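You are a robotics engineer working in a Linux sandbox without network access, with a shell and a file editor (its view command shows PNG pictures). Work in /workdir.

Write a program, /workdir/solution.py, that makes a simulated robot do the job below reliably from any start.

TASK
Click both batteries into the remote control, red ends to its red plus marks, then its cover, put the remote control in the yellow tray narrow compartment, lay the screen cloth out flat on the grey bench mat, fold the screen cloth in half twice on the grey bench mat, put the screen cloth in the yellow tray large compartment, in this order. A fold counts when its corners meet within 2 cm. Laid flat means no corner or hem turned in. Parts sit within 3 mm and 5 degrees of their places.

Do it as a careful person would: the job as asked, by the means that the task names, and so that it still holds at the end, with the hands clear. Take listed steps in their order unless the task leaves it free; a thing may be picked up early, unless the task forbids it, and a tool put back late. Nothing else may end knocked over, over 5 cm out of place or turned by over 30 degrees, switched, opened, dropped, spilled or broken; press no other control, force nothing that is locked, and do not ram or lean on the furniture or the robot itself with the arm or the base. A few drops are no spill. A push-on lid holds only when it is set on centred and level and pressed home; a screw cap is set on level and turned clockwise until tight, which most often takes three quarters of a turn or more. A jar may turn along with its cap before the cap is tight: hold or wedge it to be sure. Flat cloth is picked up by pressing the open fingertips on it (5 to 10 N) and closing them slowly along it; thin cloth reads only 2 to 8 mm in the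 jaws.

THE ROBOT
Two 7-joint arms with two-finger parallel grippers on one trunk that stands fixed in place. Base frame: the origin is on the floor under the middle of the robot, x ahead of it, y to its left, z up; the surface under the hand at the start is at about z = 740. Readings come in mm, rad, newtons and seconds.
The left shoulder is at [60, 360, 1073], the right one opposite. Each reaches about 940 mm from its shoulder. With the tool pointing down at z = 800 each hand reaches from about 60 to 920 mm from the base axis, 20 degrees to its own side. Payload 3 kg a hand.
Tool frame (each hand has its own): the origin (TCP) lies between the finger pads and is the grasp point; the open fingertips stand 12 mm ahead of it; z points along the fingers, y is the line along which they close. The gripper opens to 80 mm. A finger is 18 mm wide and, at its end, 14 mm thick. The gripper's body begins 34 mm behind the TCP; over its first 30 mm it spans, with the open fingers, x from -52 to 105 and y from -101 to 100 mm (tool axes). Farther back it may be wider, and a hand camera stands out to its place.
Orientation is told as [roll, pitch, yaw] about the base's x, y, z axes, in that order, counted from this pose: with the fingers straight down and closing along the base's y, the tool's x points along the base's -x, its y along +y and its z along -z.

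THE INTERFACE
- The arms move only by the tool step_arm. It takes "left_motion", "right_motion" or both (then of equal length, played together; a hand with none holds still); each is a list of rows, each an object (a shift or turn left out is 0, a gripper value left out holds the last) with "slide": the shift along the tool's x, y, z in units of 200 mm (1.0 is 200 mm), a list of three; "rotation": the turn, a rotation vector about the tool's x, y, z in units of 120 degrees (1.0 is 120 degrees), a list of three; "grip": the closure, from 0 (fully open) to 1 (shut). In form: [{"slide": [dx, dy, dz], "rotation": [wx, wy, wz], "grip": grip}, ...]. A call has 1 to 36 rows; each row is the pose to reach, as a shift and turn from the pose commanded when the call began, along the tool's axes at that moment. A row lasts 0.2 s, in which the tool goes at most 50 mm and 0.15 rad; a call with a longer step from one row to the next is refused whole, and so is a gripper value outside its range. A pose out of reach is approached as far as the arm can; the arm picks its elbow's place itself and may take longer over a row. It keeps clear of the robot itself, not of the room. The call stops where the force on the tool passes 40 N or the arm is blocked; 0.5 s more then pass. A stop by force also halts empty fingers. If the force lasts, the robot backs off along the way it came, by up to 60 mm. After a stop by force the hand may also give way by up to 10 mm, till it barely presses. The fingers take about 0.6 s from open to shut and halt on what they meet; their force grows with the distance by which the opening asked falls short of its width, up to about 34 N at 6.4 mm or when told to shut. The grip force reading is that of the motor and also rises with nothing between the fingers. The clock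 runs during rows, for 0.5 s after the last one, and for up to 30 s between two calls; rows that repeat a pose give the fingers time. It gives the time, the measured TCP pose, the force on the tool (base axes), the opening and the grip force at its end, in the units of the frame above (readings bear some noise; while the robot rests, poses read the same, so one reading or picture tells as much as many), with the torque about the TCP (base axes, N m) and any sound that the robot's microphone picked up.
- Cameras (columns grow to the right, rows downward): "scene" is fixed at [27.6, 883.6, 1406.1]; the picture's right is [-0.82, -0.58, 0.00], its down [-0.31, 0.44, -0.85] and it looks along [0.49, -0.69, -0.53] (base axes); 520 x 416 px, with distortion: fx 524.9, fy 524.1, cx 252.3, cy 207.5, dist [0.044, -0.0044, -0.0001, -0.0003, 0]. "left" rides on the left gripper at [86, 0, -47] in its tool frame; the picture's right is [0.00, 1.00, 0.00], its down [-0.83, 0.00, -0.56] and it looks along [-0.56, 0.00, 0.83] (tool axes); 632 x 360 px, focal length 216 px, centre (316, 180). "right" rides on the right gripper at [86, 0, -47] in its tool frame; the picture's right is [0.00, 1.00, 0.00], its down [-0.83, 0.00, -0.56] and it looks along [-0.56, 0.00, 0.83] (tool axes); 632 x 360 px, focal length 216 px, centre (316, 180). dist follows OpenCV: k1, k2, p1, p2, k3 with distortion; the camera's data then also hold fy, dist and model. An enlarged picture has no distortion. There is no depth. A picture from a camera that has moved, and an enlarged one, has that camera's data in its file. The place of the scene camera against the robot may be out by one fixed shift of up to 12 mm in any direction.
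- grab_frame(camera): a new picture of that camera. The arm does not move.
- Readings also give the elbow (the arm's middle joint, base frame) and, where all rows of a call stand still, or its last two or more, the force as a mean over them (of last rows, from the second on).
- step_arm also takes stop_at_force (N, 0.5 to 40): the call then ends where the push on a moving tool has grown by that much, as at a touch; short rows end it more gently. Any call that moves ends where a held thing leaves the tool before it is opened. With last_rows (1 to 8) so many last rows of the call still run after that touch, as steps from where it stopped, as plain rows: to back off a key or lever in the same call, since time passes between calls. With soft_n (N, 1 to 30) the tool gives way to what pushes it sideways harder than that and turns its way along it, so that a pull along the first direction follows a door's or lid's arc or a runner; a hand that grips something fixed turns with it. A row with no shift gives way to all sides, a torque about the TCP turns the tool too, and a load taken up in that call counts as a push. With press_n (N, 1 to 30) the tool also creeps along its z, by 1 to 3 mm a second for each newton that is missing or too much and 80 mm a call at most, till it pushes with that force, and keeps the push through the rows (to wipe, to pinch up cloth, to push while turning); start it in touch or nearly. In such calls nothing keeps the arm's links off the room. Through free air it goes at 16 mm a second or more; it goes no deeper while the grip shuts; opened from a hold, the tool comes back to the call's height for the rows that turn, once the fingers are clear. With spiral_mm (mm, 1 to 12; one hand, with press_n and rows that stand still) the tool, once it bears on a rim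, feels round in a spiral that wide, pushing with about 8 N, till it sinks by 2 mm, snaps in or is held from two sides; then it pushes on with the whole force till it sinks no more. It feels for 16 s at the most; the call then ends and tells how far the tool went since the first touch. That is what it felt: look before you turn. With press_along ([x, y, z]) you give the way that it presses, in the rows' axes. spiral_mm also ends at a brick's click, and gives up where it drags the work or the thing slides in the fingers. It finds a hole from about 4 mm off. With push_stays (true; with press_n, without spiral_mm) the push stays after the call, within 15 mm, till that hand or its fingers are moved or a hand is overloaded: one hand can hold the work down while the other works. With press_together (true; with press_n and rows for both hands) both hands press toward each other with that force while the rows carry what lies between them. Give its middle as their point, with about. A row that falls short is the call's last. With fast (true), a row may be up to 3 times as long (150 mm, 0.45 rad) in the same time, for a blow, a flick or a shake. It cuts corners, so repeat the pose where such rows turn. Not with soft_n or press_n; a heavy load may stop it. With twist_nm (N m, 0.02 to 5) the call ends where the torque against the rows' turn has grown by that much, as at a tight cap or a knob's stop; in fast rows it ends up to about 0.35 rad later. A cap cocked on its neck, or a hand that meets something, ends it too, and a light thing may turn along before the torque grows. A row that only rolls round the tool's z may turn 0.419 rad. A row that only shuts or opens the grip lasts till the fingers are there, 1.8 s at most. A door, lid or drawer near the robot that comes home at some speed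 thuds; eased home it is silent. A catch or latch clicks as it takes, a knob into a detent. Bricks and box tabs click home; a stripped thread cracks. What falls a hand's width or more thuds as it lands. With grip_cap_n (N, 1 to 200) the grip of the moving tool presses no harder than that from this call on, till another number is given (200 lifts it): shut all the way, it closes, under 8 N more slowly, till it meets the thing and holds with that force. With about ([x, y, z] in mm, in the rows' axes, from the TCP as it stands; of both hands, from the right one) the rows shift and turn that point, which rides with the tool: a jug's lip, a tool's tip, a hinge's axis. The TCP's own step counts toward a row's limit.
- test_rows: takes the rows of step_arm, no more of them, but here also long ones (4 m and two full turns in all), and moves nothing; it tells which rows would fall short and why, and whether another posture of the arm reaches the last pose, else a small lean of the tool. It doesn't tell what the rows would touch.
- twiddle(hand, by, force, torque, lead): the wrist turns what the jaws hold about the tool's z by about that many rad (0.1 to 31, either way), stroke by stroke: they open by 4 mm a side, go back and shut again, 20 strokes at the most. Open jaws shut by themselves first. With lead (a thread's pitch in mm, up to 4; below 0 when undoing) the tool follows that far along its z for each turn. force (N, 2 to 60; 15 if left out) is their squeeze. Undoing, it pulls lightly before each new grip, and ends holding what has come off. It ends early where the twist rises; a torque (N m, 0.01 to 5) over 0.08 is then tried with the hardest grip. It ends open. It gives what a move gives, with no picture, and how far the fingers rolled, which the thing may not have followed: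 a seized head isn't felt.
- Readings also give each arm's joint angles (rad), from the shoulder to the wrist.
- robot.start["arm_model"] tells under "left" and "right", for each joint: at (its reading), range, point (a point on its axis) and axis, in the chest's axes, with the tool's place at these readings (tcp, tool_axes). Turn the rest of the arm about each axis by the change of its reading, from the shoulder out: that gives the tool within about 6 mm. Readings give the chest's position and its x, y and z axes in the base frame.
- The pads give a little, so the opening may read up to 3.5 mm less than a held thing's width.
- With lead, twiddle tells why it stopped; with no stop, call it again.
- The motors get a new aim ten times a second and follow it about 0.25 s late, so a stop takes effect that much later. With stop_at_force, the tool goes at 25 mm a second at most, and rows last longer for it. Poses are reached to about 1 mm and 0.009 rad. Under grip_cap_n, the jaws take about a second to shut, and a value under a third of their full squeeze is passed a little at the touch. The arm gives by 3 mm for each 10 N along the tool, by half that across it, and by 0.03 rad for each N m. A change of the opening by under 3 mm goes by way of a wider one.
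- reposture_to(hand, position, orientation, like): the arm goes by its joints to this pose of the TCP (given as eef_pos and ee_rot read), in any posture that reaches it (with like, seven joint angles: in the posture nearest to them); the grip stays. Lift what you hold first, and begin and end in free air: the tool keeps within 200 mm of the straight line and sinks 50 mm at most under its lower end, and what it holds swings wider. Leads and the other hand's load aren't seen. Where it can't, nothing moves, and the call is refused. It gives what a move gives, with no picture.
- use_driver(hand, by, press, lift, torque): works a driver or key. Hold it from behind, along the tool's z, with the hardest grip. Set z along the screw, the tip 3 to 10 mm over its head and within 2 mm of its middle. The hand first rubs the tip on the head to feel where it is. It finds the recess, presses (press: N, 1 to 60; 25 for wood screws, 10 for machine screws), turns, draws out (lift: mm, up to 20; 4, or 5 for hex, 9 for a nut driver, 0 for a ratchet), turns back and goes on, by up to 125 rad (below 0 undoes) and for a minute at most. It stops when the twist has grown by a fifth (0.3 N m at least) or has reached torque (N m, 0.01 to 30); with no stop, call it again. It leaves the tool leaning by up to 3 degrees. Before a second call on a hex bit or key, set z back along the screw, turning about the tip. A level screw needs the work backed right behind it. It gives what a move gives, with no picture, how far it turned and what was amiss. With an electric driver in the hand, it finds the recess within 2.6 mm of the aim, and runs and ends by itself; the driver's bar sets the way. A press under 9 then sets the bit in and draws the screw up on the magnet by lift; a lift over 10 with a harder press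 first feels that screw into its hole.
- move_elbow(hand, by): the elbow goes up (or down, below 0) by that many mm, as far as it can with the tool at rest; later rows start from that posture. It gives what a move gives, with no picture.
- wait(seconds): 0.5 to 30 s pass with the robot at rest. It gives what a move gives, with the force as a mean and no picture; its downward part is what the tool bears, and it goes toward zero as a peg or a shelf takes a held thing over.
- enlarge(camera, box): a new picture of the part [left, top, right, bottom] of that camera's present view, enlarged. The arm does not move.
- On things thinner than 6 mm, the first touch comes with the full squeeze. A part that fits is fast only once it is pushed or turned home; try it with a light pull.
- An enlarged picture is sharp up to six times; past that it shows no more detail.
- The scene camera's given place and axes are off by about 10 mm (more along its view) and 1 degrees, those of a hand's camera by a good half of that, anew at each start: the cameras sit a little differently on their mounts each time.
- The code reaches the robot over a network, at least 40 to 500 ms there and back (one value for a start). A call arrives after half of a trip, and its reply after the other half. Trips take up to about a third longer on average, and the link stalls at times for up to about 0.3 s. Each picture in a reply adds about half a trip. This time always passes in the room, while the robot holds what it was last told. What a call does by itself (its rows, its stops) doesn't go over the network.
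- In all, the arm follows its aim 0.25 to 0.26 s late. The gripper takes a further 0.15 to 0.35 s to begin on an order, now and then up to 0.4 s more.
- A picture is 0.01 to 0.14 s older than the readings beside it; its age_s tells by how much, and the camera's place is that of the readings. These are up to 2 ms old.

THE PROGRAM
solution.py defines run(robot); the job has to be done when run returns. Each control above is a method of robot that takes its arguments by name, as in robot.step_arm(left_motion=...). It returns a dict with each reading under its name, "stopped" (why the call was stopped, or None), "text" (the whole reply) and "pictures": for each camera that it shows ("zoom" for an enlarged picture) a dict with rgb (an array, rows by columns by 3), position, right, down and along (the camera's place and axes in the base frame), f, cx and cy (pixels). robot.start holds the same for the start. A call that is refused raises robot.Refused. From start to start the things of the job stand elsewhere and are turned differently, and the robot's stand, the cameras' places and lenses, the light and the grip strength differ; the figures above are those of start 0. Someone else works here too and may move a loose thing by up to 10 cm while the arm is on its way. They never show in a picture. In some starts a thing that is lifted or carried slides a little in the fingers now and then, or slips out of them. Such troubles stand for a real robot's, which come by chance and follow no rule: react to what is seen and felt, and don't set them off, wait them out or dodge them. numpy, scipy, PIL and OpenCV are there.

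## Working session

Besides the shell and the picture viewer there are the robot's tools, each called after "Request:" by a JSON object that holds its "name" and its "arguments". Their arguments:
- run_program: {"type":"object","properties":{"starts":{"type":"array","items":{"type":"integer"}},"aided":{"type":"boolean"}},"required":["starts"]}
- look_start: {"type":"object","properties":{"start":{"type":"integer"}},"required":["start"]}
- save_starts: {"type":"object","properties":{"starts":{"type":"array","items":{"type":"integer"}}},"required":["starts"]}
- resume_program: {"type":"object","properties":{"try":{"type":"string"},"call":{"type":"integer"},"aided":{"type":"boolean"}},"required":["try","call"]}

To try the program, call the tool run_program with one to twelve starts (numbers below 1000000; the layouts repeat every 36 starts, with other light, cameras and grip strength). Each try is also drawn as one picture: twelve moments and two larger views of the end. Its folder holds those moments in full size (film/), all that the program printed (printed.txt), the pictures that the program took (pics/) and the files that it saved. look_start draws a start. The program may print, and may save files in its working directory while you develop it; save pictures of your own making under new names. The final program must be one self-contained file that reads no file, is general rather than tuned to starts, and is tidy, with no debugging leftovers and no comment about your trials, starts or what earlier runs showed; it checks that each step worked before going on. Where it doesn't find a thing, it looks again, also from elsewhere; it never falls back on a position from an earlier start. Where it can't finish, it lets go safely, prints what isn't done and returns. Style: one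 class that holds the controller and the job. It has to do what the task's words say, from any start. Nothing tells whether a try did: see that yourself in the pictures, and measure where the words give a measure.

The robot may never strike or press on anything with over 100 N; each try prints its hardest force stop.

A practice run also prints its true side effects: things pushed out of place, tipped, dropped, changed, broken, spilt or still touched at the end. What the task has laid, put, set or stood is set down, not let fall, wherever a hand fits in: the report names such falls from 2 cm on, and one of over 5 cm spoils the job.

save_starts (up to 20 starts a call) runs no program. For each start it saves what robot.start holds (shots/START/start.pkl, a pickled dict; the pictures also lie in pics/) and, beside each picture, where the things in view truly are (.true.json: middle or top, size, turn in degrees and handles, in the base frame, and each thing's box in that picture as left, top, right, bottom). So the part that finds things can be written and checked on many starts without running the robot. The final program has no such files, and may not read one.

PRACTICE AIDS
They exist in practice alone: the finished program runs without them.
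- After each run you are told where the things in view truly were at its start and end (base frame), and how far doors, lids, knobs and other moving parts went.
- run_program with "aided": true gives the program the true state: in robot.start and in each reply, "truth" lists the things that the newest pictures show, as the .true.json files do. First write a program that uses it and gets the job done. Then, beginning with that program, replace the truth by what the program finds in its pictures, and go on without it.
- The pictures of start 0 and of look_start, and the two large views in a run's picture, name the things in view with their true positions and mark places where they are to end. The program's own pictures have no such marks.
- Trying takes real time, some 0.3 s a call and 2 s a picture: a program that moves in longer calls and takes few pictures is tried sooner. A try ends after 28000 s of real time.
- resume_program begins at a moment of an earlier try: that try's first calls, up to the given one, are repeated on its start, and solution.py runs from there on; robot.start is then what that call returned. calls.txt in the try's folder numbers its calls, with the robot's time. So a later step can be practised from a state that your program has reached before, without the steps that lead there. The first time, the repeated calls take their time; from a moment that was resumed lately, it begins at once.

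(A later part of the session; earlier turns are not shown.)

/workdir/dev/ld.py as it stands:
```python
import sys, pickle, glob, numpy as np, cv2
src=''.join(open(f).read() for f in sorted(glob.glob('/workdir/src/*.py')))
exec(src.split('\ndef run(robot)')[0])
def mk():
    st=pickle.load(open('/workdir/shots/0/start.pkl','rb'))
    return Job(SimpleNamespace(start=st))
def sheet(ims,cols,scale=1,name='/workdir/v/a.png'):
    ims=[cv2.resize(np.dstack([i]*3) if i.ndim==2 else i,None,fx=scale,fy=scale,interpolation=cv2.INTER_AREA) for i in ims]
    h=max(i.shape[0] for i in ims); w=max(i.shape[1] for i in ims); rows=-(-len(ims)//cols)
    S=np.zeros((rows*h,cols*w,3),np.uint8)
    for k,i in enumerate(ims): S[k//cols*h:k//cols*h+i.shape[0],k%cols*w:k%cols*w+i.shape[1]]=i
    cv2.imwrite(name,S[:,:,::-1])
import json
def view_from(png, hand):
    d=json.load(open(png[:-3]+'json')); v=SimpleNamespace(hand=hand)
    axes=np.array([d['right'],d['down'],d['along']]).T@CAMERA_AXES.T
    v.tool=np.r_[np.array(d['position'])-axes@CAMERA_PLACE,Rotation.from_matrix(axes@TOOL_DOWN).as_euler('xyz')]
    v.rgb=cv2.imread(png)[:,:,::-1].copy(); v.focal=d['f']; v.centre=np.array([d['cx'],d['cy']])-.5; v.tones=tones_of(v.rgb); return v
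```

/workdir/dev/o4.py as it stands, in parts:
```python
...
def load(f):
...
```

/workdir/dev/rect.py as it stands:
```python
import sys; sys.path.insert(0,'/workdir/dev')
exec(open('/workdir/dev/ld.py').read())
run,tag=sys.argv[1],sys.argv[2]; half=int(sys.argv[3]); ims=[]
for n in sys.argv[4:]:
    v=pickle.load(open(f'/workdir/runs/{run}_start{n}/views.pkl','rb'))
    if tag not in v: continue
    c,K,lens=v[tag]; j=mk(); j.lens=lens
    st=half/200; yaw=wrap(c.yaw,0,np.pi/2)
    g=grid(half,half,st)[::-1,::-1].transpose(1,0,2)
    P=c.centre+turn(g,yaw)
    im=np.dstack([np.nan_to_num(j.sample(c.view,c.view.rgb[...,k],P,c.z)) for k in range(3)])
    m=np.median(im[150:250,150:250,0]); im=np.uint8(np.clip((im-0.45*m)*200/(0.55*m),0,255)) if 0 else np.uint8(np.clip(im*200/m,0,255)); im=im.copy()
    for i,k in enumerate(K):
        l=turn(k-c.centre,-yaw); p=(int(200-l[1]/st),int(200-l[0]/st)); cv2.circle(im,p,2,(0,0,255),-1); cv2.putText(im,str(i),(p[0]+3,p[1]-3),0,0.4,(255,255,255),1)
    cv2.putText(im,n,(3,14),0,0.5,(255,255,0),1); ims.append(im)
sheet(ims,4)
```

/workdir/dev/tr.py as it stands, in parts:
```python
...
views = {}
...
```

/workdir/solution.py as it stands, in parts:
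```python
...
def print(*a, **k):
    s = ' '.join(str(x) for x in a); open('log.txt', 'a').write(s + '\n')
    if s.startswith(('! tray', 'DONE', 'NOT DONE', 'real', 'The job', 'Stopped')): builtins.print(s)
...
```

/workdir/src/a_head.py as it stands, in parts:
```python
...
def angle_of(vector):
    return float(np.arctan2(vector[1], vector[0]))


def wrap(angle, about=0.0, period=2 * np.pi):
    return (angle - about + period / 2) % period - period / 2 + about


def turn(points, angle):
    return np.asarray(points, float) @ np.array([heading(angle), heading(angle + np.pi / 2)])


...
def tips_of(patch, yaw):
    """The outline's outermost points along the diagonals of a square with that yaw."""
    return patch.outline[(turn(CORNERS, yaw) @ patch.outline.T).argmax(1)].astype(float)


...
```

Request:
{"name": "run_program", "arguments": {"starts": [1960,2001,2043,2083,2088,2135,2164,2229,2254,2286,2306,2349], "aided": true}}

```text
start 1960: the program ran to its end; ended at 744 s after 434 calls; force stops 0; side effects: none; picture: runs/061_start1960/film.png
truly, at the start (base frame, mm): remote control middle [453.0, -298.0, 761.0], turned -89.0 degrees; battery middle [389.0, -359.0, 755.0], turned -89.0 degrees; battery middle [353.0, -360.0, 755.0], turned 91.0 degrees; battery cover middle [370.0, -249.0, 757.0], turned -95.0 degrees; yellow tray narrow compartment top [642.0, 380.0, 744.0], turned -102.0 degrees; screen cloth middle [537.0, 122.0, 753.0], its own corners [[411.0, 29.0, 741.0], [620.0, 9.0, 741.0], [655.0, 204.0, 743.0], [439.0, 229.0, 742.0]], 43% lying open; grey bench mat top [480.0, 111.0, 740.0], turned 0.0 degrees; yellow tray large compartment top [492.0, 413.0, 744.0], turned -102.0 degrees; remote board middle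 [411.0, -299.0, 745.0], turned -179.0 degrees; red loom middle [570.0, -436.0, 743.0]; red plug middle [547.0, -518.0, 745.0], turned -85.0 degrees; red plug middle [593.0, -518.0, 745.0], turned -95.0 degrees; yellow tray middle [536.0, 403.0, 752.0], turned -102.0 degrees; yellow loom middle [670.0, -436.0, 743.0]; yellow plug middle [647.0, -518.0, 745.0], turned -76.0 degrees; yellow plug middle [693.0, -518.0, 745.0], turned -109.0 degrees
truly, at the end (base frame, mm): remote control middle [642.0, 381.0, 757.0], turned 78.0 degrees; battery middle [623.0, 335.0, 760.0], turned 77.0 degrees; battery middle [404.0, -255.0, 755.0], turned -106.0 degrees; battery cover middle [368.0, -250.0, 757.0], turned -97.0 degrees; yellow tray narrow compartment top [642.0, 380.0, 744.0], turned -102.0 degrees; screen cloth middle [484.0, 405.0, 759.0], its own corners [[526.0, 299.0, 763.0], [544.0, 352.0, 745.0], [538.0, 349.0, 749.0], [534.0, 339.0, 747.0]], 23% lying open; grey bench mat top [480.0, 111.0, 740.0], turned 0.0 degrees; yellow tray large compartment top [492.0, 413.0, 744.0], turned -102.0 degrees; pilot bulb middle [550.0, 610.0, 765.0], turned -90.0 degrees; cartridge fuse middle [550.0, 700.0, 764.0], turned -90.0 degrees; red plug middle [547.0, -518.0, 745.0], turned -85.0 degrees; control knob middle [595.0, 610.0, 756.0], turned -40.0 degrees; control knob middle [597.0, 655.0, 756.0], turned -125.0 degrees; control knob middle [595.0, 700.0, 756.0], turned -70.0 degrees; red plug middle [593.0, -518.0, 745.0], turned -95.0 degrees; smoothing capacitor middle [647.0, 685.0, 778.0], turned -90.0 degrees
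NOT DONE the batteries do not click in
NOT DONE the cover does not click on
! tray (26 -27) (-4 1) (-11 10) (-10 16) max 56 [171. 156.]

start 2001: the program ran to its end; ended at 712 s after 439 calls; force stops 0; side effects: none; picture: runs/061_start2001/film.png
truly, at the start (base frame, mm): remote control middle [400.0, -198.0, 761.0], turned -81.0 degrees; battery middle [346.0, -267.0, 755.0], turned -81.0 degrees; battery middle [310.0, -273.0, 755.0], turned 99.0 degrees; battery cover middle [311.0, -161.0, 757.0], turned -87.0 degrees; yellow tray narrow compartment top [678.0, 393.0, 744.0], turned -87.0 degrees; screen cloth middle [434.0, 139.0, 753.0], its own corners [[357.0, 2.0, 741.0], [556.0, 71.0, 741.0], [507.0, 263.0, 744.0], [299.0, 196.0, 742.0]], 43% lying open; grey bench mat top [480.0, 111.0, 740.0], turned 0.0 degrees; yellow tray large compartment top [525.0, 384.0, 744.0], turned -87.0 degrees; red loom middle [570.0, -436.0, 743.0]; yellow tray middle [569.0, 387.0, 752.0], turned -87.0 degrees; remote board middle [359.0, -204.0, 745.0], turned -171.0 degrees; red plug middle [547.0, -518.0, 745.0], turned -85.0 degrees; yellow loom middle [670.0, -436.0, 743.0]; red plug middle [593.0, -518.0, 745.0], turned -95.0 degrees; yellow plug middle [647.0, -518.0, 745.0], turned -76.0 degrees; yellow plug middle [693.0, -518.0, 745.0], turned -109.0 degrees
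truly, at the end (base frame, mm): remote control middle [370.0, -176.0, 761.0], turned -85.0 degrees; battery middle [346.0, -267.0, 755.0], turned -81.0 degrees; battery middle [310.0, -273.0, 755.0], turned 99.0 degrees; battery cover middle [312.0, -166.0, 757.0], turned -87.0 degrees; yellow tray narrow compartment top [678.0, 393.0, 744.0], turned -87.0 degrees; screen cloth middle [515.0, 369.0, 759.0], its own corners [[591.0, 284.0, 771.0], [590.0, 337.0, 745.0], [583.0, 338.0, 745.0], [597.0, 314.0, 745.0]], 20% lying open; grey bench mat top [480.0, 111.0, 740.0], turned 0.0 degrees; yellow tray large compartment top [525.0, 384.0, 744.0], turned -87.0 degrees; pilot bulb middle [550.0, 610.0, 765.0], turned -90.0 degrees; cartridge fuse middle [550.0, 700.0, 764.0], turned -90.0 degrees; red plug middle [547.0, -518.0, 745.0], turned -85.0 degrees; control knob middle [595.0, 610.0, 756.0], turned -40.0 degrees; control knob middle [597.0, 655.0, 756.0], turned -125.0 degrees; control knob middle [595.0, 700.0, 756.0], turned -70.0 degrees; red plug middle [593.0, -518.0, 745.0], turned -95.0 degrees; smoothing capacitor middle [647.0, 685.0, 778.0], turned -90.0 degrees
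NOT DONE the batteries do not click in
NOT DONE the cover is not to be found
NOT DONE the remote control does not go into the tray
! tray (23 -25) (8 1) (-18 10) (-12 14) max 55 [169. 175.]

start 2043: the program ran to its end; ended at 583 s after 302 calls; force stops 0; side effects: none; picture: runs/061_start2043/film.png
truly, at the start (base frame, mm): remote control middle [380.0, -349.0, 761.0], turned 174.0 degrees; battery middle [327.0, -279.0, 755.0], turned 174.0 degrees; battery middle [331.0, -243.0, 755.0], turned -6.0 degrees; battery cover middle [439.0, -273.0, 757.0], turned 168.0 degrees; yellow tray narrow compartment top [678.0, 380.0, 744.0], turned -88.0 degrees; screen cloth middle [538.0, 107.0, 753.0], its own corners [[428.0, -6.0, 741.0], [638.0, 8.0, 741.0], [641.0, 206.0, 744.0], [423.0, 196.0, 742.0]], 42% lying open; grey bench mat top [480.0, 111.0, 740.0], turned 0.0 degrees; yellow tray large compartment top [524.0, 375.0, 744.0], turned -88.0 degrees; red loom middle [570.0, -436.0, 743.0]; yellow loom middle [670.0, -436.0, 743.0]; remote board middle [384.0, -308.0, 745.0], turned 84.0 degrees; red plug middle [547.0, -518.0, 745.0], turned -85.0 degrees; red plug middle [593.0, -518.0, 745.0], turned -95.0 degrees; yellow plug middle [647.0, -518.0, 745.0], turned -76.0 degrees; yellow plug middle [693.0, -518.0, 745.0], turned -109.0 degrees; yellow tray middle [569.0, 376.0, 752.0], turned -88.0 degrees
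truly, at the end (base frame, mm): remote control middle [676.0, 382.0, 757.0], turned 92.0 degrees; battery cover middle [678.0, 332.0, 762.0], turned 92.0 degrees; yellow tray narrow compartment top [677.0, 380.0, 744.0], turned -88.0 degrees; screen cloth middle [537.0, 374.0, 758.0], its own corners [[521.0, 271.0, 786.0], [593.0, 305.0, 764.0], [593.0, 306.0, 759.0], [588.0, 302.0, 749.0]], 25% lying open; grey bench mat top [480.0, 111.0, 740.0], turned 0.0 degrees; yellow tray large compartment top [523.0, 375.0, 744.0], turned -88.0 degrees; pilot bulb middle [550.0, 610.0, 765.0], turned -90.0 degrees; cartridge fuse middle [550.0, 700.0, 764.0], turned -90.0 degrees; red plug middle [547.0, -518.0, 745.0], turned -85.0 degrees; control knob middle [595.0, 610.0, 756.0], turned -40.0 degrees; control knob middle [597.0, 655.0, 756.0], turned -125.0 degrees; control knob middle [595.0, 700.0, 756.0], turned -70.0 degrees; red plug middle [593.0, -518.0, 745.0], turned -95.0 degrees; smoothing capacitor middle [647.0, 685.0, 778.0], turned -90.0 degrees; fuse cap middle [647.0, 620.0, 761.0], turned -90.0 degrees; fittings board middle [625.0, 655.0, 750.0], turned -90.0 degrees
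! tray (30 -50) (-7 14) (-12 18) (-11 18) max 80 [177. 165.]

start 2083: the program ran to its end; ended at 591 s after 345 calls; force stops 3, the hardest at 40 N; side effects: none; picture: runs/061_start2083/film.png
truly, at the start (base frame, mm): remote control middle [446.0, -407.0, 761.0], turned -122.0 degrees; battery middle [360.0, -424.0, 755.0], turned -122.0 degrees; battery middle [329.0, -404.0, 755.0], turned 58.0 degrees; battery cover middle [404.0, -321.0, 757.0], turned -128.0 degrees; yellow tray narrow compartment top [628.0, 348.0, 744.0], turned -70.0 degrees; screen cloth middle [531.0, -23.0, 753.0], its own corners [[419.0, -133.0, 741.0], [629.0, -123.0, 741.0], [636.0, 75.0, 744.0], [418.0, 70.0, 742.0]], 44% lying open; grey bench mat top [480.0, 10.0, 740.0], turned 0.0 degrees; yellow tray large compartment top [485.0, 295.0, 744.0], turned -70.0 degrees; remote board middle [411.0, -385.0, 745.0], turned 148.0 degrees; red loom middle [570.0, -536.0, 743.0]; red plug middle [547.0, -618.0, 745.0], turned -85.0 degrees; yellow loom middle [670.0, -536.0, 743.0]; red plug middle [593.0, -618.0, 745.0], turned -95.0 degrees
truly, at the end (base frame, mm): remote control middle [629.0, 348.0, 757.0], turned -69.0 degrees; battery cover middle [611.0, 395.0, 762.0], turned -70.0 degrees; yellow tray narrow compartment top [628.0, 348.0, 744.0], turned -70.0 degrees; screen cloth middle [487.0, 230.0, 759.0], its own corners [[585.0, 156.0, 743.0], [571.0, 260.0, 748.0], [566.0, 261.0, 748.0], [580.0, 155.0, 741.0]], 29% lying open; grey bench mat top [480.0, 10.0, 740.0], turned 0.0 degrees; yellow tray large compartment top [485.0, 295.0, 744.0], turned -70.0 degrees; cartridge fuse middle [550.0, 600.0, 764.0], turned -90.0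 degrees; pilot bulb middle [550.0, 510.0, 765.0], turned -90.0 degrees; red plug middle [547.0, -618.0, 745.0], turned -85.0 degrees; control knob middle [595.0, 600.0, 756.0], turned -70.0 degrees; red loom middle [570.0, -536.0, 743.0]; control knob middle [597.0, 555.0, 756.0], turned -125.0 degrees; red plug middle [593.0, -618.0, 745.0], turned -95.0 degrees; control knob middle [595.0, 510.0, 756.0], turned -40.0 degrees; smoothing capacitor middle [647.0, 585.0, 778.0], turned -90.0 degrees; remote board middle [411.0, -385.0, 745.0], turned 148.0 degrees
NOT DONE the remote control does not go into the tray
! tray (20 -49) (15 -51) (-20 50) (-15 50) max 107 [221. 170.]

start 2088: the program ran to its end; ended at 441 s after 261 calls; force stops 0; side effects: none; picture: runs/061_start2088/film.png
truly, at the start (base frame, mm): remote control middle [347.0, -201.0, 761.0], turned 64.0 degrees; battery middle [432.0, -175.0, 755.0], turned 64.0 degrees; battery middle [464.0, -191.0, 755.0], turned -116.0 degrees; battery cover middle [399.0, -281.0, 757.0], turned 58.0 degrees; yellow tray narrow compartment top [576.0, 400.0, 744.0], turned -78.0 degrees; screen cloth middle [505.0, 73.0, 753.0], its own corners [[396.0, -41.0, 741.0], [606.0, -24.0, 741.0], [606.0, 174.0, 743.0], [389.0, 161.0, 742.0]], 43% lying open; grey bench mat top [480.0, 111.0, 740.0], turned 0.0 degrees; yellow tray large compartment top [426.0, 368.0, 744.0], turned -78.0 degrees; red loom middle [570.0, -436.0, 743.0]; yellow loom middle [670.0, -436.0, 743.0]; red plug middle [593.0, -518.0, 745.0], turned -95.0 degrees; yellow plug middle [647.0, -518.0, 745.0], turned -76.0 degrees; red plug middle [547.0, -518.0, 745.0], turned -85.0 degrees; yellow plug middle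 [693.0, -518.0, 745.0], turned -109.0 degrees; yellow tray middle [469.0, 378.0, 752.0], turned -78.0 degrees; remote board middle [385.0, -219.0, 745.0], turned -26.0 degrees
truly, at the end (base frame, mm): remote control middle [577.0, 402.0, 757.0], turned 102.0 degrees; battery middle [596.0, 355.0, 760.0], turned 103.0 degrees; battery middle [579.0, 351.0, 760.0], turned 102.0 degrees; battery cover middle [587.0, 353.0, 762.0], turned 102.0 degrees; screen cloth middle [426.0, 362.0, 758.0], its own corners [[498.0, 278.0, 775.0], [503.0, 312.0, 755.0], [500.0, 314.0, 749.0], [509.0, 320.0, 745.0]], 23% lying open; yellow tray large compartment top [426.0, 369.0, 744.0], turned -78.0 degrees; pilot bulb middle [550.0, 610.0, 765.0], turned -90.0 degrees; red plug middle [547.0, -518.0, 745.0], turned -85.0 degrees; control knob middle [595.0, 610.0, 756.0], turned -40.0 degrees; red plug middle [593.0, -518.0, 745.0], turned -95.0 degrees; smoothing capacitor middle [647.0, 685.0, 778.0], turned -90.0 degrees; fuse cap middle [647.0, 620.0, 761.0], turned -90.0 degrees; fittings board middle [625.0, 655.0, 750.0], turned -90.0 degrees; yellow tray middle [470.0, 378.0, 752.0], turned -78.0 degrees; red loom middle [570.0, -436.0, 743.0]; yellow plug middle [647.0, -518.0, 745.0], turned -76.0 degrees
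! tray (12 -26) (-2 15) (-6 5) (-3 5) max 43 [196. 158.]

start 2135: the program ran to its end; ended at 529 s after 269 calls; force stops 0; side effects: none; picture: runs/061_start2135/film.png
truly, at the start (base frame, mm): remote control middle [374.0, -143.0, 761.0], turned -8.0 degrees; battery middle [425.0, -215.0, 755.0], turned -8.0 degrees; battery middle [420.0, -250.0, 755.0], turned 172.0 degrees; battery cover middle [313.0, -217.0, 757.0], turned -14.0 degrees; yellow tray narrow compartment top [600.0, 436.0, 744.0], turned -86.0 degrees; screen cloth middle [495.0, 66.0, 753.0], its own corners [[377.0, -38.0, 741.0], [588.0, -39.0, 741.0], [605.0, 158.0, 744.0], [387.0, 164.0, 742.0]], 43% lying open; grey bench mat top [480.0, 111.0, 740.0], turned 0.0 degrees; yellow tray large compartment top [447.0, 425.0, 744.0], turned -86.0 degrees; red loom middle [570.0, -436.0, 743.0]; remote board middle [368.0, -184.0, 745.0], turned -98.0 degrees; yellow loom middle [670.0, -436.0, 743.0]; red plug middle [547.0, -518.0, 745.0], turned -85.0 degrees; red plug middle [593.0, -518.0, 745.0], turned -95.0 degrees; yellow plug middle [647.0, -518.0, 745.0], turned -76.0 degrees; yellow tray middle [491.0, 428.0, 752.0], turned -86.0 degrees; yellow plug middle [693.0, -518.0, 745.0], turned -109.0 degrees
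truly, at the end (base frame, mm): remote control middle [597.0, 436.0, 757.0], turned 94.0 degrees; battery middle [610.0, 387.0, 760.0], turned 93.0 degrees; battery cover middle [601.0, 387.0, 762.0], turned 94.0 degrees; yellow tray narrow compartment top [598.0, 436.0, 744.0], turned -86.0 degrees; screen cloth middle [448.0, 430.0, 758.0], its own corners [[525.0, 355.0, 749.0], [509.0, 355.0, 763.0], [520.0, 363.0, 758.0], [512.0, 358.0, 752.0]], 22% lying open; grey bench mat top [480.0, 111.0, 740.0], turned 0.0 degrees; yellow tray large compartment top [445.0, 425.0, 744.0], turned -86.0 degrees; pilot bulb middle [550.0, 610.0, 765.0], turned -90.0 degrees; cartridge fuse middle [550.0, 700.0, 764.0], turned -90.0 degrees; red plug middle [547.0, -518.0, 745.0], turned -85.0 degrees; control knob middle [595.0, 610.0, 756.0], turned -40.0 degrees; control knob middle [597.0, 655.0, 756.0], turned -125.0 degrees; yellow tray middle [489.0, 428.0, 752.0], turned -86.0 degrees; control knob middle [595.0, 700.0, 756.0], turned -70.0 degrees; red plug middle [593.0, -518.0, 745.0], turned -95.0 degrees; smoothing capacitor middle [647.0, 685.0, 778.0], turned -90.0 degrees
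! tray (8 4) (-3 -3) (-2 6) (-3 -7) max 16 [157. 155.]

start 2164: the program ran to its end; ended at 477 s after 280 calls; force stops 0; side effects: none; picture: runs/061_start2164/film.png
truly, at the start (base frame, mm): remote control middle [530.0, -159.0, 761.0], turned -171.0 degrees; battery middle [461.0, -104.0, 755.0], turned -171.0 degrees; battery middle [455.0, -69.0, 755.0], turned 9.0 degrees; battery cover middle [567.0, -70.0, 757.0], turned -177.0 degrees; yellow tray narrow compartment top [600.0, 368.0, 744.0], turned -86.0 degrees; screen cloth middle [520.0, 115.0, 753.0], its own corners [[443.0, -22.0, 741.0], [642.0, 47.0, 741.0], [593.0, 239.0, 744.0], [385.0, 172.0, 742.0]], 43% lying open; grey bench mat top [480.0, 111.0, 740.0], turned 0.0 degrees; yellow tray large compartment top [446.0, 358.0, 744.0], turned -86.0 degrees; red loom middle [570.0, -436.0, 743.0]; yellow loom middle [670.0, -436.0, 743.0]; yellow tray middle [491.0, 361.0, 752.0], turned -86.0 degrees; red plug middle [593.0, -518.0, 745.0], turned -95.0 degrees; red plug middle [547.0, -518.0, 745.0], turned -85.0 degrees; yellow plug middle [647.0, -518.0, 745.0], turned -76.0 degrees; yellow plug middle [693.0, -518.0, 745.0], turned -109.0 degrees; remote board middle [524.0, -117.0, 745.0], turned 99.0 degrees
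truly, at the end (base frame, mm): remote control middle [601.0, 370.0, 757.0], turned 94.0 degrees; battery middle [596.0, 320.0, 760.0], turned 93.0 degrees; battery middle [613.0, 321.0, 760.0], turned 95.0 degrees; battery cover middle [604.0, 320.0, 762.0], turned 94.0 degrees; yellow tray narrow compartment top [600.0, 368.0, 744.0], turned -86.0 degrees; screen cloth middle [461.0, 357.0, 757.0], its own corners [[450.0, 254.0, 769.0], [523.0, 274.0, 750.0], [528.0, 301.0, 745.0], [515.0, 316.0, 747.0]], 26% lying open; grey bench mat top [480.0, 111.0, 740.0], turned 0.0 degrees; yellow tray large compartment top [446.0, 358.0, 744.0], turned -86.0 degrees; pilot bulb middle [550.0, 610.0, 765.0], turned -90.0 degrees; cartridge fuse middle [550.0, 700.0, 764.0], turned -90.0 degrees; red plug middle [547.0, -518.0, 745.0], turned -85.0 degrees; control knob middle [595.0, 610.0, 756.0], turned -40.0 degrees; control knob middle [597.0, 655.0, 756.0], turned -125.0 degrees; control knob middle [595.0, 700.0, 756.0], turned -70.0 degrees; red plug middle [593.0, -518.0, 745.0], turned -95.0 degrees; smoothing capacitor middle [647.0, 685.0, 778.0], turned -90.0 degrees
! tray (9 -62) (-23 22) (-4 28) (19 13) max 91 [187. 171.]

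start 2229: the program ran to its end; ended at 649 s after 337 calls; force stops 0; side effects: none; picture: runs/061_start2229/film.png
truly, at the start (base frame, mm): remote control middle [435.0, -72.0, 763.0], turned 58.0 degrees; battery middle [510.0, -51.0, 755.0], turned 56.0 degrees; battery middle [540.0, -71.0, 755.0], turned -124.0 degrees; battery cover middle [465.0, -153.0, 757.0], turned 51.0 degrees; yellow tray narrow compartment top [660.0, 404.0, 744.0], turned -72.0 degrees; screen cloth middle [521.0, 71.0, 753.0], its own corners [[422.0, -55.0, 749.0], [629.0, -21.0, 741.0], [615.0, 182.0, 743.0], [398.0, 151.0, 742.0]], 44% lying open; grey bench mat top [480.0, 111.0, 740.0], turned 0.0 degrees; yellow tray large compartment top [514.0, 356.0, 744.0], turned -72.0 degrees; yellow tray middle [556.0, 370.0, 752.0], turned -72.0 degrees; remote board middle [458.0, -89.0, 745.0], turned -33.0 degrees; red loom middle [570.0, -436.0, 743.0]; yellow loom middle [670.0, -436.0, 743.0]; red plug middle [547.0, -518.0, 745.0], turned -85.0 degrees; red plug middle [593.0, -518.0, 745.0], turned -95.0 degrees
truly, at the end (base frame, mm): remote control middle [661.0, 404.0, 757.0], turned 108.0 degrees; battery middle [668.0, 353.0, 760.0], turned 107.0 degrees; battery middle [685.0, 359.0, 760.0], turned 108.0 degrees; battery cover middle [677.0, 356.0, 762.0], turned 108.0 degrees; yellow tray narrow compartment top [660.0, 404.0, 744.0], turned -72.0 degrees; screen cloth middle [538.0, 278.0, 758.0], its own corners [[638.0, 196.0, 741.0], [612.0, 297.0, 745.0], [612.0, 298.0, 745.0], [628.0, 212.0, 741.0]], 31% lying open; grey bench mat top [480.0, 111.0, 740.0], turned 0.0 degrees; yellow tray large compartment top [514.0, 356.0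, 744.0], turned -72.0 degrees; pilot bulb middle [550.0, 610.0, 765.0], turned -90.0 degrees; red plug middle [547.0, -518.0, 745.0], turned -85.0 degrees; control knob middle [595.0, 610.0, 756.0], turned -40.0 degrees; control knob middle [597.0, 655.0, 756.0], turned -125.0 degrees; control knob middle [595.0, 700.0, 756.0], turned -70.0 degrees; red plug middle [593.0, -518.0, 745.0], turned -95.0 degrees; smoothing capacitor middle [647.0, 685.0, 778.0], turned -90.0 degrees; fuse cap middle [647.0, 620.0, 761.0], turned -90.0 degrees
! tray (31 -48) (17 -35) (-24 42) (-24 41) max 105 [232. 166.]

start 2254: the program ran to its end; ended at 689 s after 373 calls; force stops 3, the hardest at 40 N; side effects: none; picture: runs/061_start2254/film.png
truly, at the start (base frame, mm): remote control middle [511.0, 41.0, 762.0], turned -18.0 degrees; battery middle [547.0, -39.0, 755.0], turned -19.0 degrees; battery middle [535.0, -73.0, 755.0], turned 161.0 degrees; battery cover middle [437.0, -20.0, 757.0], turned -25.0 degrees; yellow tray narrow compartment top [581.0, 542.0, 744.0], turned -76.0 degrees; screen cloth middle [487.0, 172.0, 754.0], its own corners [[381.0, 55.0, 743.0], [590.0, 77.0, 741.0], [587.0, 278.0, 744.0], [368.0, 259.0, 742.0]], 44% lying open; grey bench mat top [480.0, 210.0, 740.0], turned 0.0 degrees; yellow tray large compartment top [432.0, 504.0, 744.0], turned -76.0 degrees; remote board middle [497.0, 2.0, 745.0], turned -109.0 degrees; yellow tray middle [475.0, 515.0, 752.0], turned -76.0 degrees; red loom middle [570.0, -336.0, 743.0]; yellow loom middle [670.0, -336.0, 743.0]
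truly, at the end (base frame, mm): remote control middle [583.0, 541.0, 757.0], turned 104.0 degrees; battery middle [586.0, 490.0, 760.0], turned 103.0 degrees; battery middle [603.0, 494.0, 760.0], turned 103.0 degrees; battery cover middle [595.0, 492.0, 762.0], turned 104.0 degrees; yellow tray narrow compartment top [582.0, 542.0, 744.0], turned -76.0 degrees; screen cloth middle [450.0, 451.0, 756.0], its own corners [[382.0, 315.0, 741.0], [524.0, 440.0, 759.0], [520.0, 438.0, 745.0], [382.0, 326.0, 743.0]], 30% lying open; grey bench mat top [480.0, 210.0, 740.0], turned 0.0 degrees; yellow tray large compartment top [433.0, 505.0, 744.0], turned -76.0 degrees; yellow tray middle [476.0, 515.0, 752.0], turned -76.0 degrees; pilot bulb middle [550.0, 710.0, 765.0], turned -90.0 degrees; control knob middle [595.0, 710.0, 756.0], turned -40.0 degrees; cartridge fuse middle [550.0, 800.0, 764.0], turned -90.0 degrees; red plug middle [547.0, -418.0, 745.0], turned -85.0 degrees; control knob middle [597.0, 755.0, 756.0], turned -125.0 degrees; fuse cap middle [647.0, 720.0, 761.0], turned -90.0 degrees; red plug middle [593.0, -418.0, 745.0], turned -95.0 degrees
! tray (90 -33) (80 -38) (-83 34) (-86 37) max 189 [191. 181.]
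NOT DONE the board does not slide back

start 2286: the program ran to its end; ended at 734 s after 328 calls; force stops 0; side effects: none; picture: runs/061_start2286/film.png
truly, at the start (base frame, mm): remote control middle [487.0, -90.0, 762.0], turned 73.0 degrees; battery middle [577.0, -45.0, 755.0], turned 70.0 degrees; battery middle [611.0, -58.0, 755.0], turned -110.0 degrees; battery cover middle [555.0, -155.0, 757.0], turned 64.0 degrees; yellow tray narrow compartment top [693.0, 364.0, 744.0], turned -96.0 degrees; screen cloth middle [608.0, 92.0, 754.0], its own corners [[510.0, -32.0, 749.0], [718.0, 3.0, 741.0], [701.0, 204.0, 744.0], [485.0, 171.0, 742.0]], 43% lying open; grey bench mat top [530.0, 111.0, 740.0], turned 0.0 degrees; yellow tray large compartment top [540.0, 380.0, 744.0], turned -96.0 degrees; yellow tray middle [584.0, 375.0, 752.0], turned -96.0 degrees; remote board middle [535.0, -94.0, 745.0], turned -20.0 degrees; red loom middle [620.0, -436.0, 743.0]; yellow loom middle [720.0, -436.0, 743.0]; red plug middle [597.0, -518.0, 745.0], turned -85.0 degrees; red plug middle [643.0, -518.0, 745.0], turned -95.0 degrees; yellow plug middle [697.0, -518.0, 745.0], turned -76.0 degrees; yellow plug middle [743.0, -518.0, 745.0], turned -109.0 degrees
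truly, at the end (base frame, mm): remote control middle [692.0, 365.0, 757.0], turned 84.0 degrees; battery middle [696.0, 314.0, 760.0], turned 84.0 degrees; battery middle [678.0, 316.0, 760.0], turned 84.0 degrees; battery cover middle [687.0, 315.0, 762.0], turned 84.0 degrees; yellow tray narrow compartment top [693.0, 364.0, 744.0], turned -96.0 degrees; screen cloth middle [532.0, 312.0, 761.0], its own corners [[595.0, 215.0, 742.0], [607.0, 298.0, 751.0], [621.0, 301.0, 758.0], [621.0, 254.0, 761.0]], 27% lying open; grey bench mat top [530.0, 111.0, 740.0], turned 0.0 degrees; yellow tray large compartment top [540.0, 380.0, 744.0], turned -96.0 degrees; pilot bulb middle [600.0, 610.0, 765.0], turned -90.0 degrees; red plug middle [597.0, -518.0, 745.0], turned -85.0 degrees; control knob middle [645.0, 610.0, 756.0], turned -40.0 degrees; control knob middle [647.0, 655.0, 756.0], turned -125.0 degrees; control knob middle [645.0, 700.0, 756.0], turned -70.0 degrees; red plug middle [643.0, -518.0, 745.0], turned -95.0 degrees; red loom middle [620.0, -436.0, 743.0]; smoothing capacitor middle [697.0, 685.0, 778.0], turned -90.0 degrees
! tray (12 -53) (15 -6) (-8 35) (-19 25) max 90 [217. 144.]

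start 2306: the program ran to its end; ended at 611 s after 290 calls; force stops 0; side effects: none; picture: runs/061_start2306/film.png
truly, at the start (base frame, mm): remote control middle [400.0, -142.0, 761.0], turned 94.0 degrees; battery middle [461.0, -78.0, 755.0], turned 94.0 degrees; battery middle [497.0, -76.0, 755.0], turned -86.0 degrees; battery cover middle [485.0, -187.0, 757.0], turned 88.0 degrees; yellow tray narrow compartment top [612.0, 410.0, 744.0], turned -67.0 degrees; screen cloth middle [517.0, 98.0, 753.0], its own corners [[454.0, -44.0, 755.0], [645.0, 40.0, 741.0], [579.0, 229.0, 743.0], [378.0, 142.0, 742.0]], 43% lying open; grey bench mat top [480.0, 111.0, 740.0], turned 0.0 degrees; yellow tray large compartment top [471.0, 351.0, 744.0], turned -67.0 degrees; red loom middle [570.0, -436.0, 743.0]; yellow loom middle [670.0, -436.0, 743.0]; red plug middle [593.0, -518.0, 745.0], turned -95.0 degrees; red plug middle [547.0, -518.0, 745.0], turned -85.0 degrees; remote board middle [442.0, -139.0, 745.0], turned 4.0 degrees; yellow plug middle [647.0, -518.0, 745.0], turned -76.0 degrees; yellow plug middle [693.0, -518.0, 745.0], turned -109.0 degrees; yellow tray middle [512.0, 368.0, 752.0], turned -67.0 degrees
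truly, at the end (base frame, mm): remote control middle [614.0, 412.0, 757.0], turned 112.0 degrees; battery middle [641.0, 369.0, 760.0], turned 113.0 degrees; battery middle [625.0, 362.0, 760.0], turned 112.0 degrees; battery cover middle [633.0, 366.0, 762.0], turned 112.0 degrees; yellow tray narrow compartment top [612.0, 410.0, 744.0], turned -67.0 degrees; screen cloth middle [485.0, 353.0, 757.0], its own corners [[571.0, 302.0, 748.0], [576.0, 308.0, 768.0], [572.0, 306.0, 761.0], [559.0, 304.0, 750.0]], 22% lying open; grey bench mat top [480.0, 111.0, 740.0], turned 0.0 degrees; yellow tray large compartment top [471.0, 351.0, 744.0], turned -67.0 degrees; pilot bulb middle [550.0, 610.0, 765.0], turned -90.0 degrees; cartridge fuse middle [550.0, 700.0, 764.0], turned -90.0 degrees; red plug middle [547.0, -518.0, 745.0], turned -85.0 degrees; control knob middle [595.0, 610.0, 756.0], turned -40.0 degrees; control knob middle [597.0, 655.0, 756.0], turned -125.0 degrees; control knob middle [595.0, 700.0, 756.0], turned -70.0 degrees; red plug middle [593.0, -518.0, 745.0], turned -95.0 degrees; smoothing capacitor middle [647.0, 685.0, 778.0], turned -90.0 degrees
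! tray (3 -2) (-9 -6) (2 2) (4 6) max 17 [157. 151.]

start 2349: the program ran to its end; ended at 493 s after 287 calls; force stops 0; side effects: none; picture: runs/061_start2349/film.png
truly, at the start (base frame, mm): remote control middle [352.0, -166.0, 761.0], turned 126.0 degrees; battery middle [370.0, -79.0, 755.0], turned 126.0 degrees; battery middle [399.0, -58.0, 755.0], turned -54.0 degrees; battery cover middle [448.0, -158.0, 757.0], turned 120.0 degrees; yellow tray narrow compartment top [571.0, 355.0, 744.0], turned -94.0 degrees; screen cloth middle [531.0, 130.0, 753.0], its own corners [[410.0, 30.0, 741.0], [620.0, 22.0, 741.0], [645.0, 218.0, 744.0], [427.0, 232.0, 742.0]], 43% lying open; grey bench mat top [480.0, 111.0, 740.0], turned 0.0 degrees; yellow tray large compartment top [418.0, 365.0, 744.0], turned -94.0 degrees; remote board middle [386.0, -141.0, 745.0], turned 36.0 degrees; red loom middle [570.0, -436.0, 743.0]; red plug middle [547.0, -518.0, 745.0], turned -85.0 degrees; yellow loom middle [670.0, -436.0, 743.0]; red plug middle [593.0, -518.0, 745.0], turned -95.0 degrees; yellow tray middle [462.0, 362.0, 752.0], turned -94.0 degrees; yellow plug middle [647.0, -518.0, 745.0], turned -76.0 degrees; yellow plug middle [693.0, -518.0, 745.0], turned -109.0 degrees
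truly, at the end (base frame, mm): remote control middle [573.0, 357.0, 757.0], turned 87.0 degrees; battery middle [579.0, 306.0, 760.0], turned 87.0 degrees; battery middle [561.0, 307.0, 760.0], turned 86.0 degrees; battery cover middle [570.0, 307.0, 762.0], turned 86.0 degrees; yellow tray narrow compartment top [572.0, 355.0, 744.0], turned -94.0 degrees; screen cloth middle [440.0, 371.0, 756.0], its own corners [[435.0, 260.0, 745.0], [511.0, 307.0, 745.0], [512.0, 290.0, 747.0], [490.0, 298.0, 745.0]], 27% lying open; grey bench mat top [480.0, 111.0, 740.0], turned 0.0 degrees; yellow tray large compartment top [419.0, 365.0, 744.0], turned -94.0 degrees; pilot bulb middle [550.0, 610.0, 765.0], turned -90.0 degrees; cartridge fuse middle [550.0, 700.0, 764.0], turned -90.0 degrees; red plug middle [547.0, -518.0, 745.0], turned -85.0 degrees; control knob middle [595.0, 610.0, 756.0], turned -40.0 degrees; control knob middle [597.0, 655.0, 756.0], turned -125.0 degrees; control knob middle [595.0, 700.0, 756.0], turned -70.0 degrees; red plug middle [593.0, -518.0, 745.0], turned -95.0 degrees; smoothing capacitor middle [647.0, 685.0, 778.0], turned -90.0 degrees
! tray (5 -59) (-7 7) (9 23) (-7 29) max 89 [182. 170.]
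```

```bash
cd /workdir; for n in 1960 2164 2001 2229 2043 2254 2083 2286 2088 2306 2135 2349; do echo "== $n v$((n/36%6)) b$((n/216%2)) $(sed -n '/second_fold/,$p' runs/061_start$n/log.txt | grep -E '^!|shut|HARD' | grep -v quarter | sed 's/^ *//; s/^! //; s/ \[.*//; s/max /M/' | cut -c1-52 | tr '\n' '|')"; done
```

```text
== 1960 v0 b1 shut 4.1/19 2.4/21 |q (10 -16) (4 -5) (-4 6) (-10 15) M37|pat1 (10 -17) (1 -3) (-6 6) (-6 14) M34|sq (11 -10) (2 -5) (-7 6) (-6 8) M25|squared (14 -12) (-4 0) (-7 4) (-3 8) M26|shut 3.7/21 |tray (26 -27) (-4 1) (-11 10) (-10 16) M56|
== 2164 v0 b0 shut 1.7/33 1.3/36 |q (-8 18) (-4 4) (5 -12) (6 -9) M33|pat1 (-11 16) (-4 3) (7 -9) (8 -10) M32|sq (-13 13) (1 1) (6 -4) (6 -10) M30|squared (-10 14) (-7 4) (8 -6) (9 -11) M31|shut 4.2/40 |tray (9 -62) (-23 22) (-4 28) (19 13) M91|
== 2001 v1 b1 shut 6.1/29 2.0/36 |q (20 -20) (8 -10) (-15 16) (-13 15) M50|pat1 (15 -16) (7 -8) (-12 13) (-10 11) M39|sq (15 -13) (9 -9) (-13 13) (-11 9) M38|squared (16 -12) (10 -8) (-15 12) (-11 8) M39|shut 2.9/34 |tray (23 -25) (8 1) (-18 10) (-12 14) M55|
== 2229 v1 b0 shut 8.8/22 3.4/7 |q (-6 30) (-3 -18) (7 -6) (2 -6) M49|pat1 (-11 30) (0 -18) (6 -5) (5 -7) M49|sq (-12 30) (-1 -19) (6 -2) (6 -8) M50|squared (-11 29) (1 -18) (5 -2) (5 -9) M49|shut 4.3/10 |tray (31 -48) (17 -35) (-24 42) (-24 41) M105|
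== 2043 v2 b1 shut 3.1/27 2.3/27 |q (9 -11) (1 -1) (-4 7) (-6 5) M22|pat1 (10 -10) (0 1) (-4 6) (-7 4) M22|sq (11 -7) (-4 6) (-4 2) (-3 -1) M20|squared (10 -6) (-2 2) (-3 5) (-5 -1) M17|shut 4.1/27 |tray (30 -50) (-7 14) (-12 18) (-11 18) M80|
== 2254 v2 b0 shut 2.3/8 2.6/15 |q (-10 4) (-1 -6) (9 -7) (2 9) M22|pat1 (-8 5) (0 -5) (8 -7) (0 6) M21|sq (-8 8) (0 -4) (6 -9) (2 5) M21|squared (-3 6) (1 -5) (1 -2) (1 1) M12|shut 4.2/25 |tray (90 -33) (80 -38) (-83 34) (-86 37) M189|HARD 334 {'right_motion': 13, 'stop_at_force': 20} s|HARD 343 {'right_motion': 11, 'stop_at_force': 20} s|HARD 361 {'right_motion': 8, 'stop_at_force': 20} st|
== 2083 v3 b1 shut 3.2/34 2.3/37 |q (10 -15) (3 -6) (-6 8) (-7 13) M32|pat1 (8 -13) (5 -7) (-8 8) (-5 12) M28|sq (10 -8) (2 -6) (-8 8) (-4 5) M23|squared (7 -9) (4 -3) (-8 7) (-4 4) M22|shut 2.3/37 |tray (20 -49) (15 -51) (-20 50) (-15 50) M107|
== 2286 v3 b0 shut 8.9/23 2.1/32 |q (-10 12) (-5 3) (9 -4) (6 -11) M28|pat1 (-13 11) (-3 3) (8 -3) (8 -11) M30|sq (-12 11) (-2 1) (10 -3) (4 -9) M26|squared (-10 11) (-2 -1) (6 2) (6 -13) M29|shut 3.5/32 |tray (12 -53) (15 -6) (-8 35) (-19 25) M90|
== 2088 v4 b1 shut 3.3/34 2.0/29 |q (11 -8) (2 6) (-9 -5) (-4 8) M22|pat1 (9 -8) (0 8) (-7 -6) (-2 6) M18|sq (11 -4) (0 1) (-7 -1) (-4 3) M18|squared (13 -9) (-1 9) (-7 -2) (-5 2) M23|shut 3.9/34 |tray (12 -26) (-2 15) (-6 5) (-3 5) M43|
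== 2306 v4 b0 shut 1.8/27 2.6/15 |q (-3 -2) (-2 -2) (3 -1) (2 5) M9|pat1 (-1 -1) (-3 -3) (2 -2) (1 6) M10|sq (0 -2) (-3 -2) (0 -2) (3 6) M10|squared (2 -1) (-5 -4) (1 -1) (2 7) M13|shut 5.7/29 |tray (3 -2) (-9 -6) (2 2) (4 6) M17|
== 2135 v5 b1 shut 3.2/27 2.0/26 |q (5 -12) (-4 0) (-1 6) (0 6) M19|pat1 (8 -8) (-5 -1) (-4 6) (2 3) M19|sq (8 -2) (-4 -2) (-3 4) (-1 1) M12|squared (11 0) (-7 -2) (-4 4) (0 -2) M19|shut 4.9/26 |tray (8 4) (-3 -3) (-2 6) (-3 -7) M16|
== 2349 v5 b0 shut 6.2/28 2.1/38 |q (-10 12) (-8 -15) (13 -6) (6 9) M28|pat1 (-5 10) (-4 -17) (18 -7) (-9 14) M34|sq (-5 10) (-5 -13) (18 -4) (-8 7) M29|squared (2 7) (-5 -18) (12 0) (-9 11) M29|shut 3.2/40 |tray (5 -59) (-7 7) (9 23) (-7 29) M89|
```

```bash
cd /workdir
python3 dev/rect.py 061 q 115 1960 2001 2043 2083 2088 2135 2164 2229 2254 2286 2306 2349; python3 -c "
import cv2; a=cv2.imread('/workdir/v/a.png'); cv2.imwrite('/workdir/v/a.png',cv2.resize(a,None,fx=.8,fy=.8,interpolation=cv2.INTER_AREA))"; for n in 1960 2001 2043 2083 2088 2135 2164 2229 2254 2286 2306 2349; do echo "== $n $(sed -n '/fit_cover/,/stow_remote/p' runs/061_start$n/log.txt | grep -E 'poke|lower|press' | sed 's/^ *//; s/poke //; s/lower /L/; s/press /P/; s/F[0-9]* //; s/  */ /g; s/\. / /g; s/\.\]/]/g; s/\[ /[/g; s/ $//' | head -14| tr '\n' '|')"; done
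```

```text
== 1960 
== 2001 
== 2043 L10.6|[1.2 1.3] z2.3 [24 -38]|P0.0 snap|
== 2083 L9.5|[-0.7 -0.2] z9.3 [7 -11]|[0.1 -2.1] z6.0 [-34 -21]|[-0.2 -1.6] z9.1 [32 -4]|[0.3 -2.5] z9.3 [14 1]|[1.4 -1.9] z8.9 [25 19]|[1.5 -1.4] z2.3 [-22 -2]|P0.1 snap|
== 2088 L12.1|[-0.1 -0.8] z11.9 [23 8]|[1.1 -1.1] z11.8 [19 13]|[1.5 -0.6] z11.6 [32 4]|[1.9 -0.5] z11.4 [31 4]|[2.7 -0.2] z1.4 [-36 5] snap|P0.2|
== 2135 L10.5|[1.2 -1.3] z10.3 [22 -1]|[1.7 -1.1] z10.2 [8 21]|[1.6 -0.3] z9.9 [-27 17]|[1.1 0.5] z10.2 [14 -11]|[1 -0.5] z4.8 [4 -30]|P0.2 snap|
== 2164 L12.1|[-0.9 -0.2] z11.7 [26 14]|[-0.2 0.7] z11.6 [30 -18]|[1.3 0.4] z8.6 F-0 [-35 36]|[0.3 0.9] z11.8 [12 -17]|[1.4 -0.1] z1.3 [16 38] snap|P-0.2|
== 2229 L16.7|[1.2 -0.2] z10.3 F-0 [4 14]|[1.5 0.9] z9.8 [-3 -24]|[0.5 -0.1] z9.6 [-5 -21]|[0.7 -1.1] z9.7 [33 -1]|[1.3 -0.7] z9.7 [-22 -14]|[0.7 -1.7] z9.2 [28 6]|[1.1 -1.3] z9.4 [30 6]|[2 -0.7] z9.6 [-24 -15]|[1.2 -0.9] z9.6 [-6 -9]|[0.6 -1.6] z9.4 [38 2]|[1.2 -1.1] z9.5 [-8 -6]|[0.7 -1.7] z9.8 [1 -5]|L-1.2|
== 2254 L17.4|[1.8 2.4] z10.6 [-23 -31]|[1.6 1.8] z10.9 [-23 -24]|[1.1 0.7] z10.8 [-21 -25]|[1 0.3] z10.7 [20 -8]|[1.9 -0.5] z0.4 F-0 [-13 48] snap|P-0.3|
== 2286 L1.1 snap|P0.2|
== 2306 L16.9|[-0 0.6] z11.1 F-0 [-19 11]|[-0.2 1.1] z9.8 [-20 -14]|[-0.7 0.5] z9.8 [34 1]|[-1 0.7] z2.4 F-0 [-9 11]|P0.1 snap|
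== 2349 L11.0|[-0.1 0.6] z10.6 [-17 -28]|[-0.1 0 ] z8.4 F-1 [-9 -30]|[-1.1 -0.6] z10.4 [32 2]|[0.3 0.1] z3.3 F-0 [13 -34]|P0.4 snap|
```

View /workdir/v/a.png

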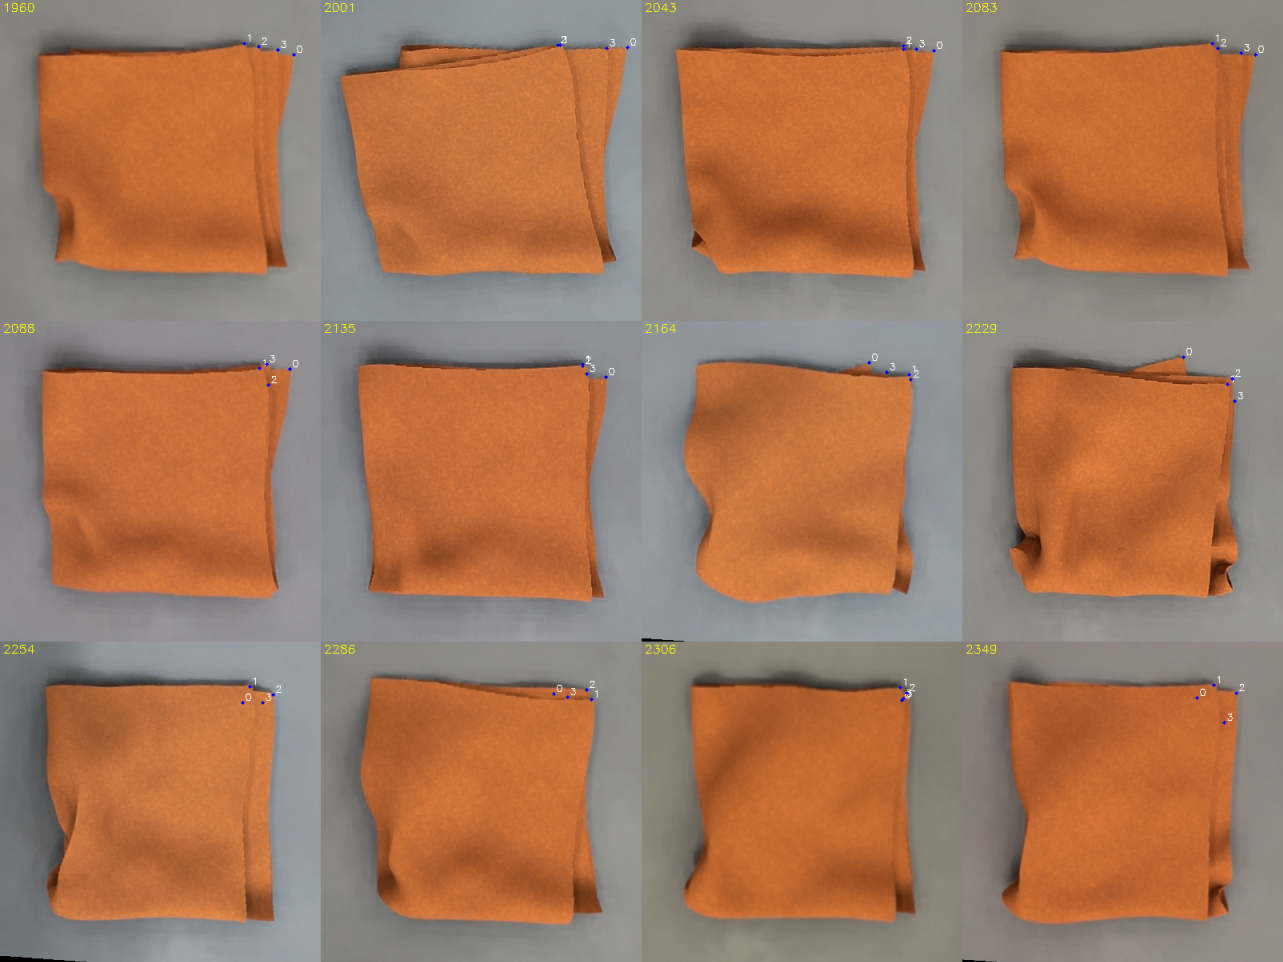

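```bash
cd /workdir; cat > /tmp/a.py <<'E'
exec(open('/workdir/dev/ld.py').read())
ims=[];im2=[]
for r,n in [('061',n) for n in (1960,2083,2001,2043,2088,2135)]+[('059',1764),('059',1809)]:
    v=pickle.load(open(f'/workdir/runs/{r}_start{n}/views.pkl','rb'))
    im=v['2low'][0].rgb[110:360,116:516].copy(); cv2.putText(im,str(n),(3,14),0,0.5,(255,255,0),1); ims.append(im)
    c,K,lens=v['strip']; tips=tips_of(c,wrap(c.yaw,0,np.pi)); yaw=angle_of(tips[1]-tips[3])
    L=lambda p:turn(np.array(p)[...,:2]-(tips[0]+tips[2])/2,-yaw).round(0)
    print(n,'spine',L(v['2low'][0].tool),'hem',L(v['2low'][1].tool),'K',L(K).astype(int).tolist(), 'len',np.linalg.norm(tips[0]-tips[2]).round())
sheet(ims,4,1)
E
python3 /tmp/a.py
```

```text
Traceback (most recent call last):
  File "/tmp/a.py", line 5, in <module>
    im=v['2low'][0].rgb[110:360,116:516].copy(); cv2.putText(im,str(n),(3,14),0,0.5,(255,255,0),1); ims.append(im)
       ~^^^^^^^^
KeyError: '2low'
```

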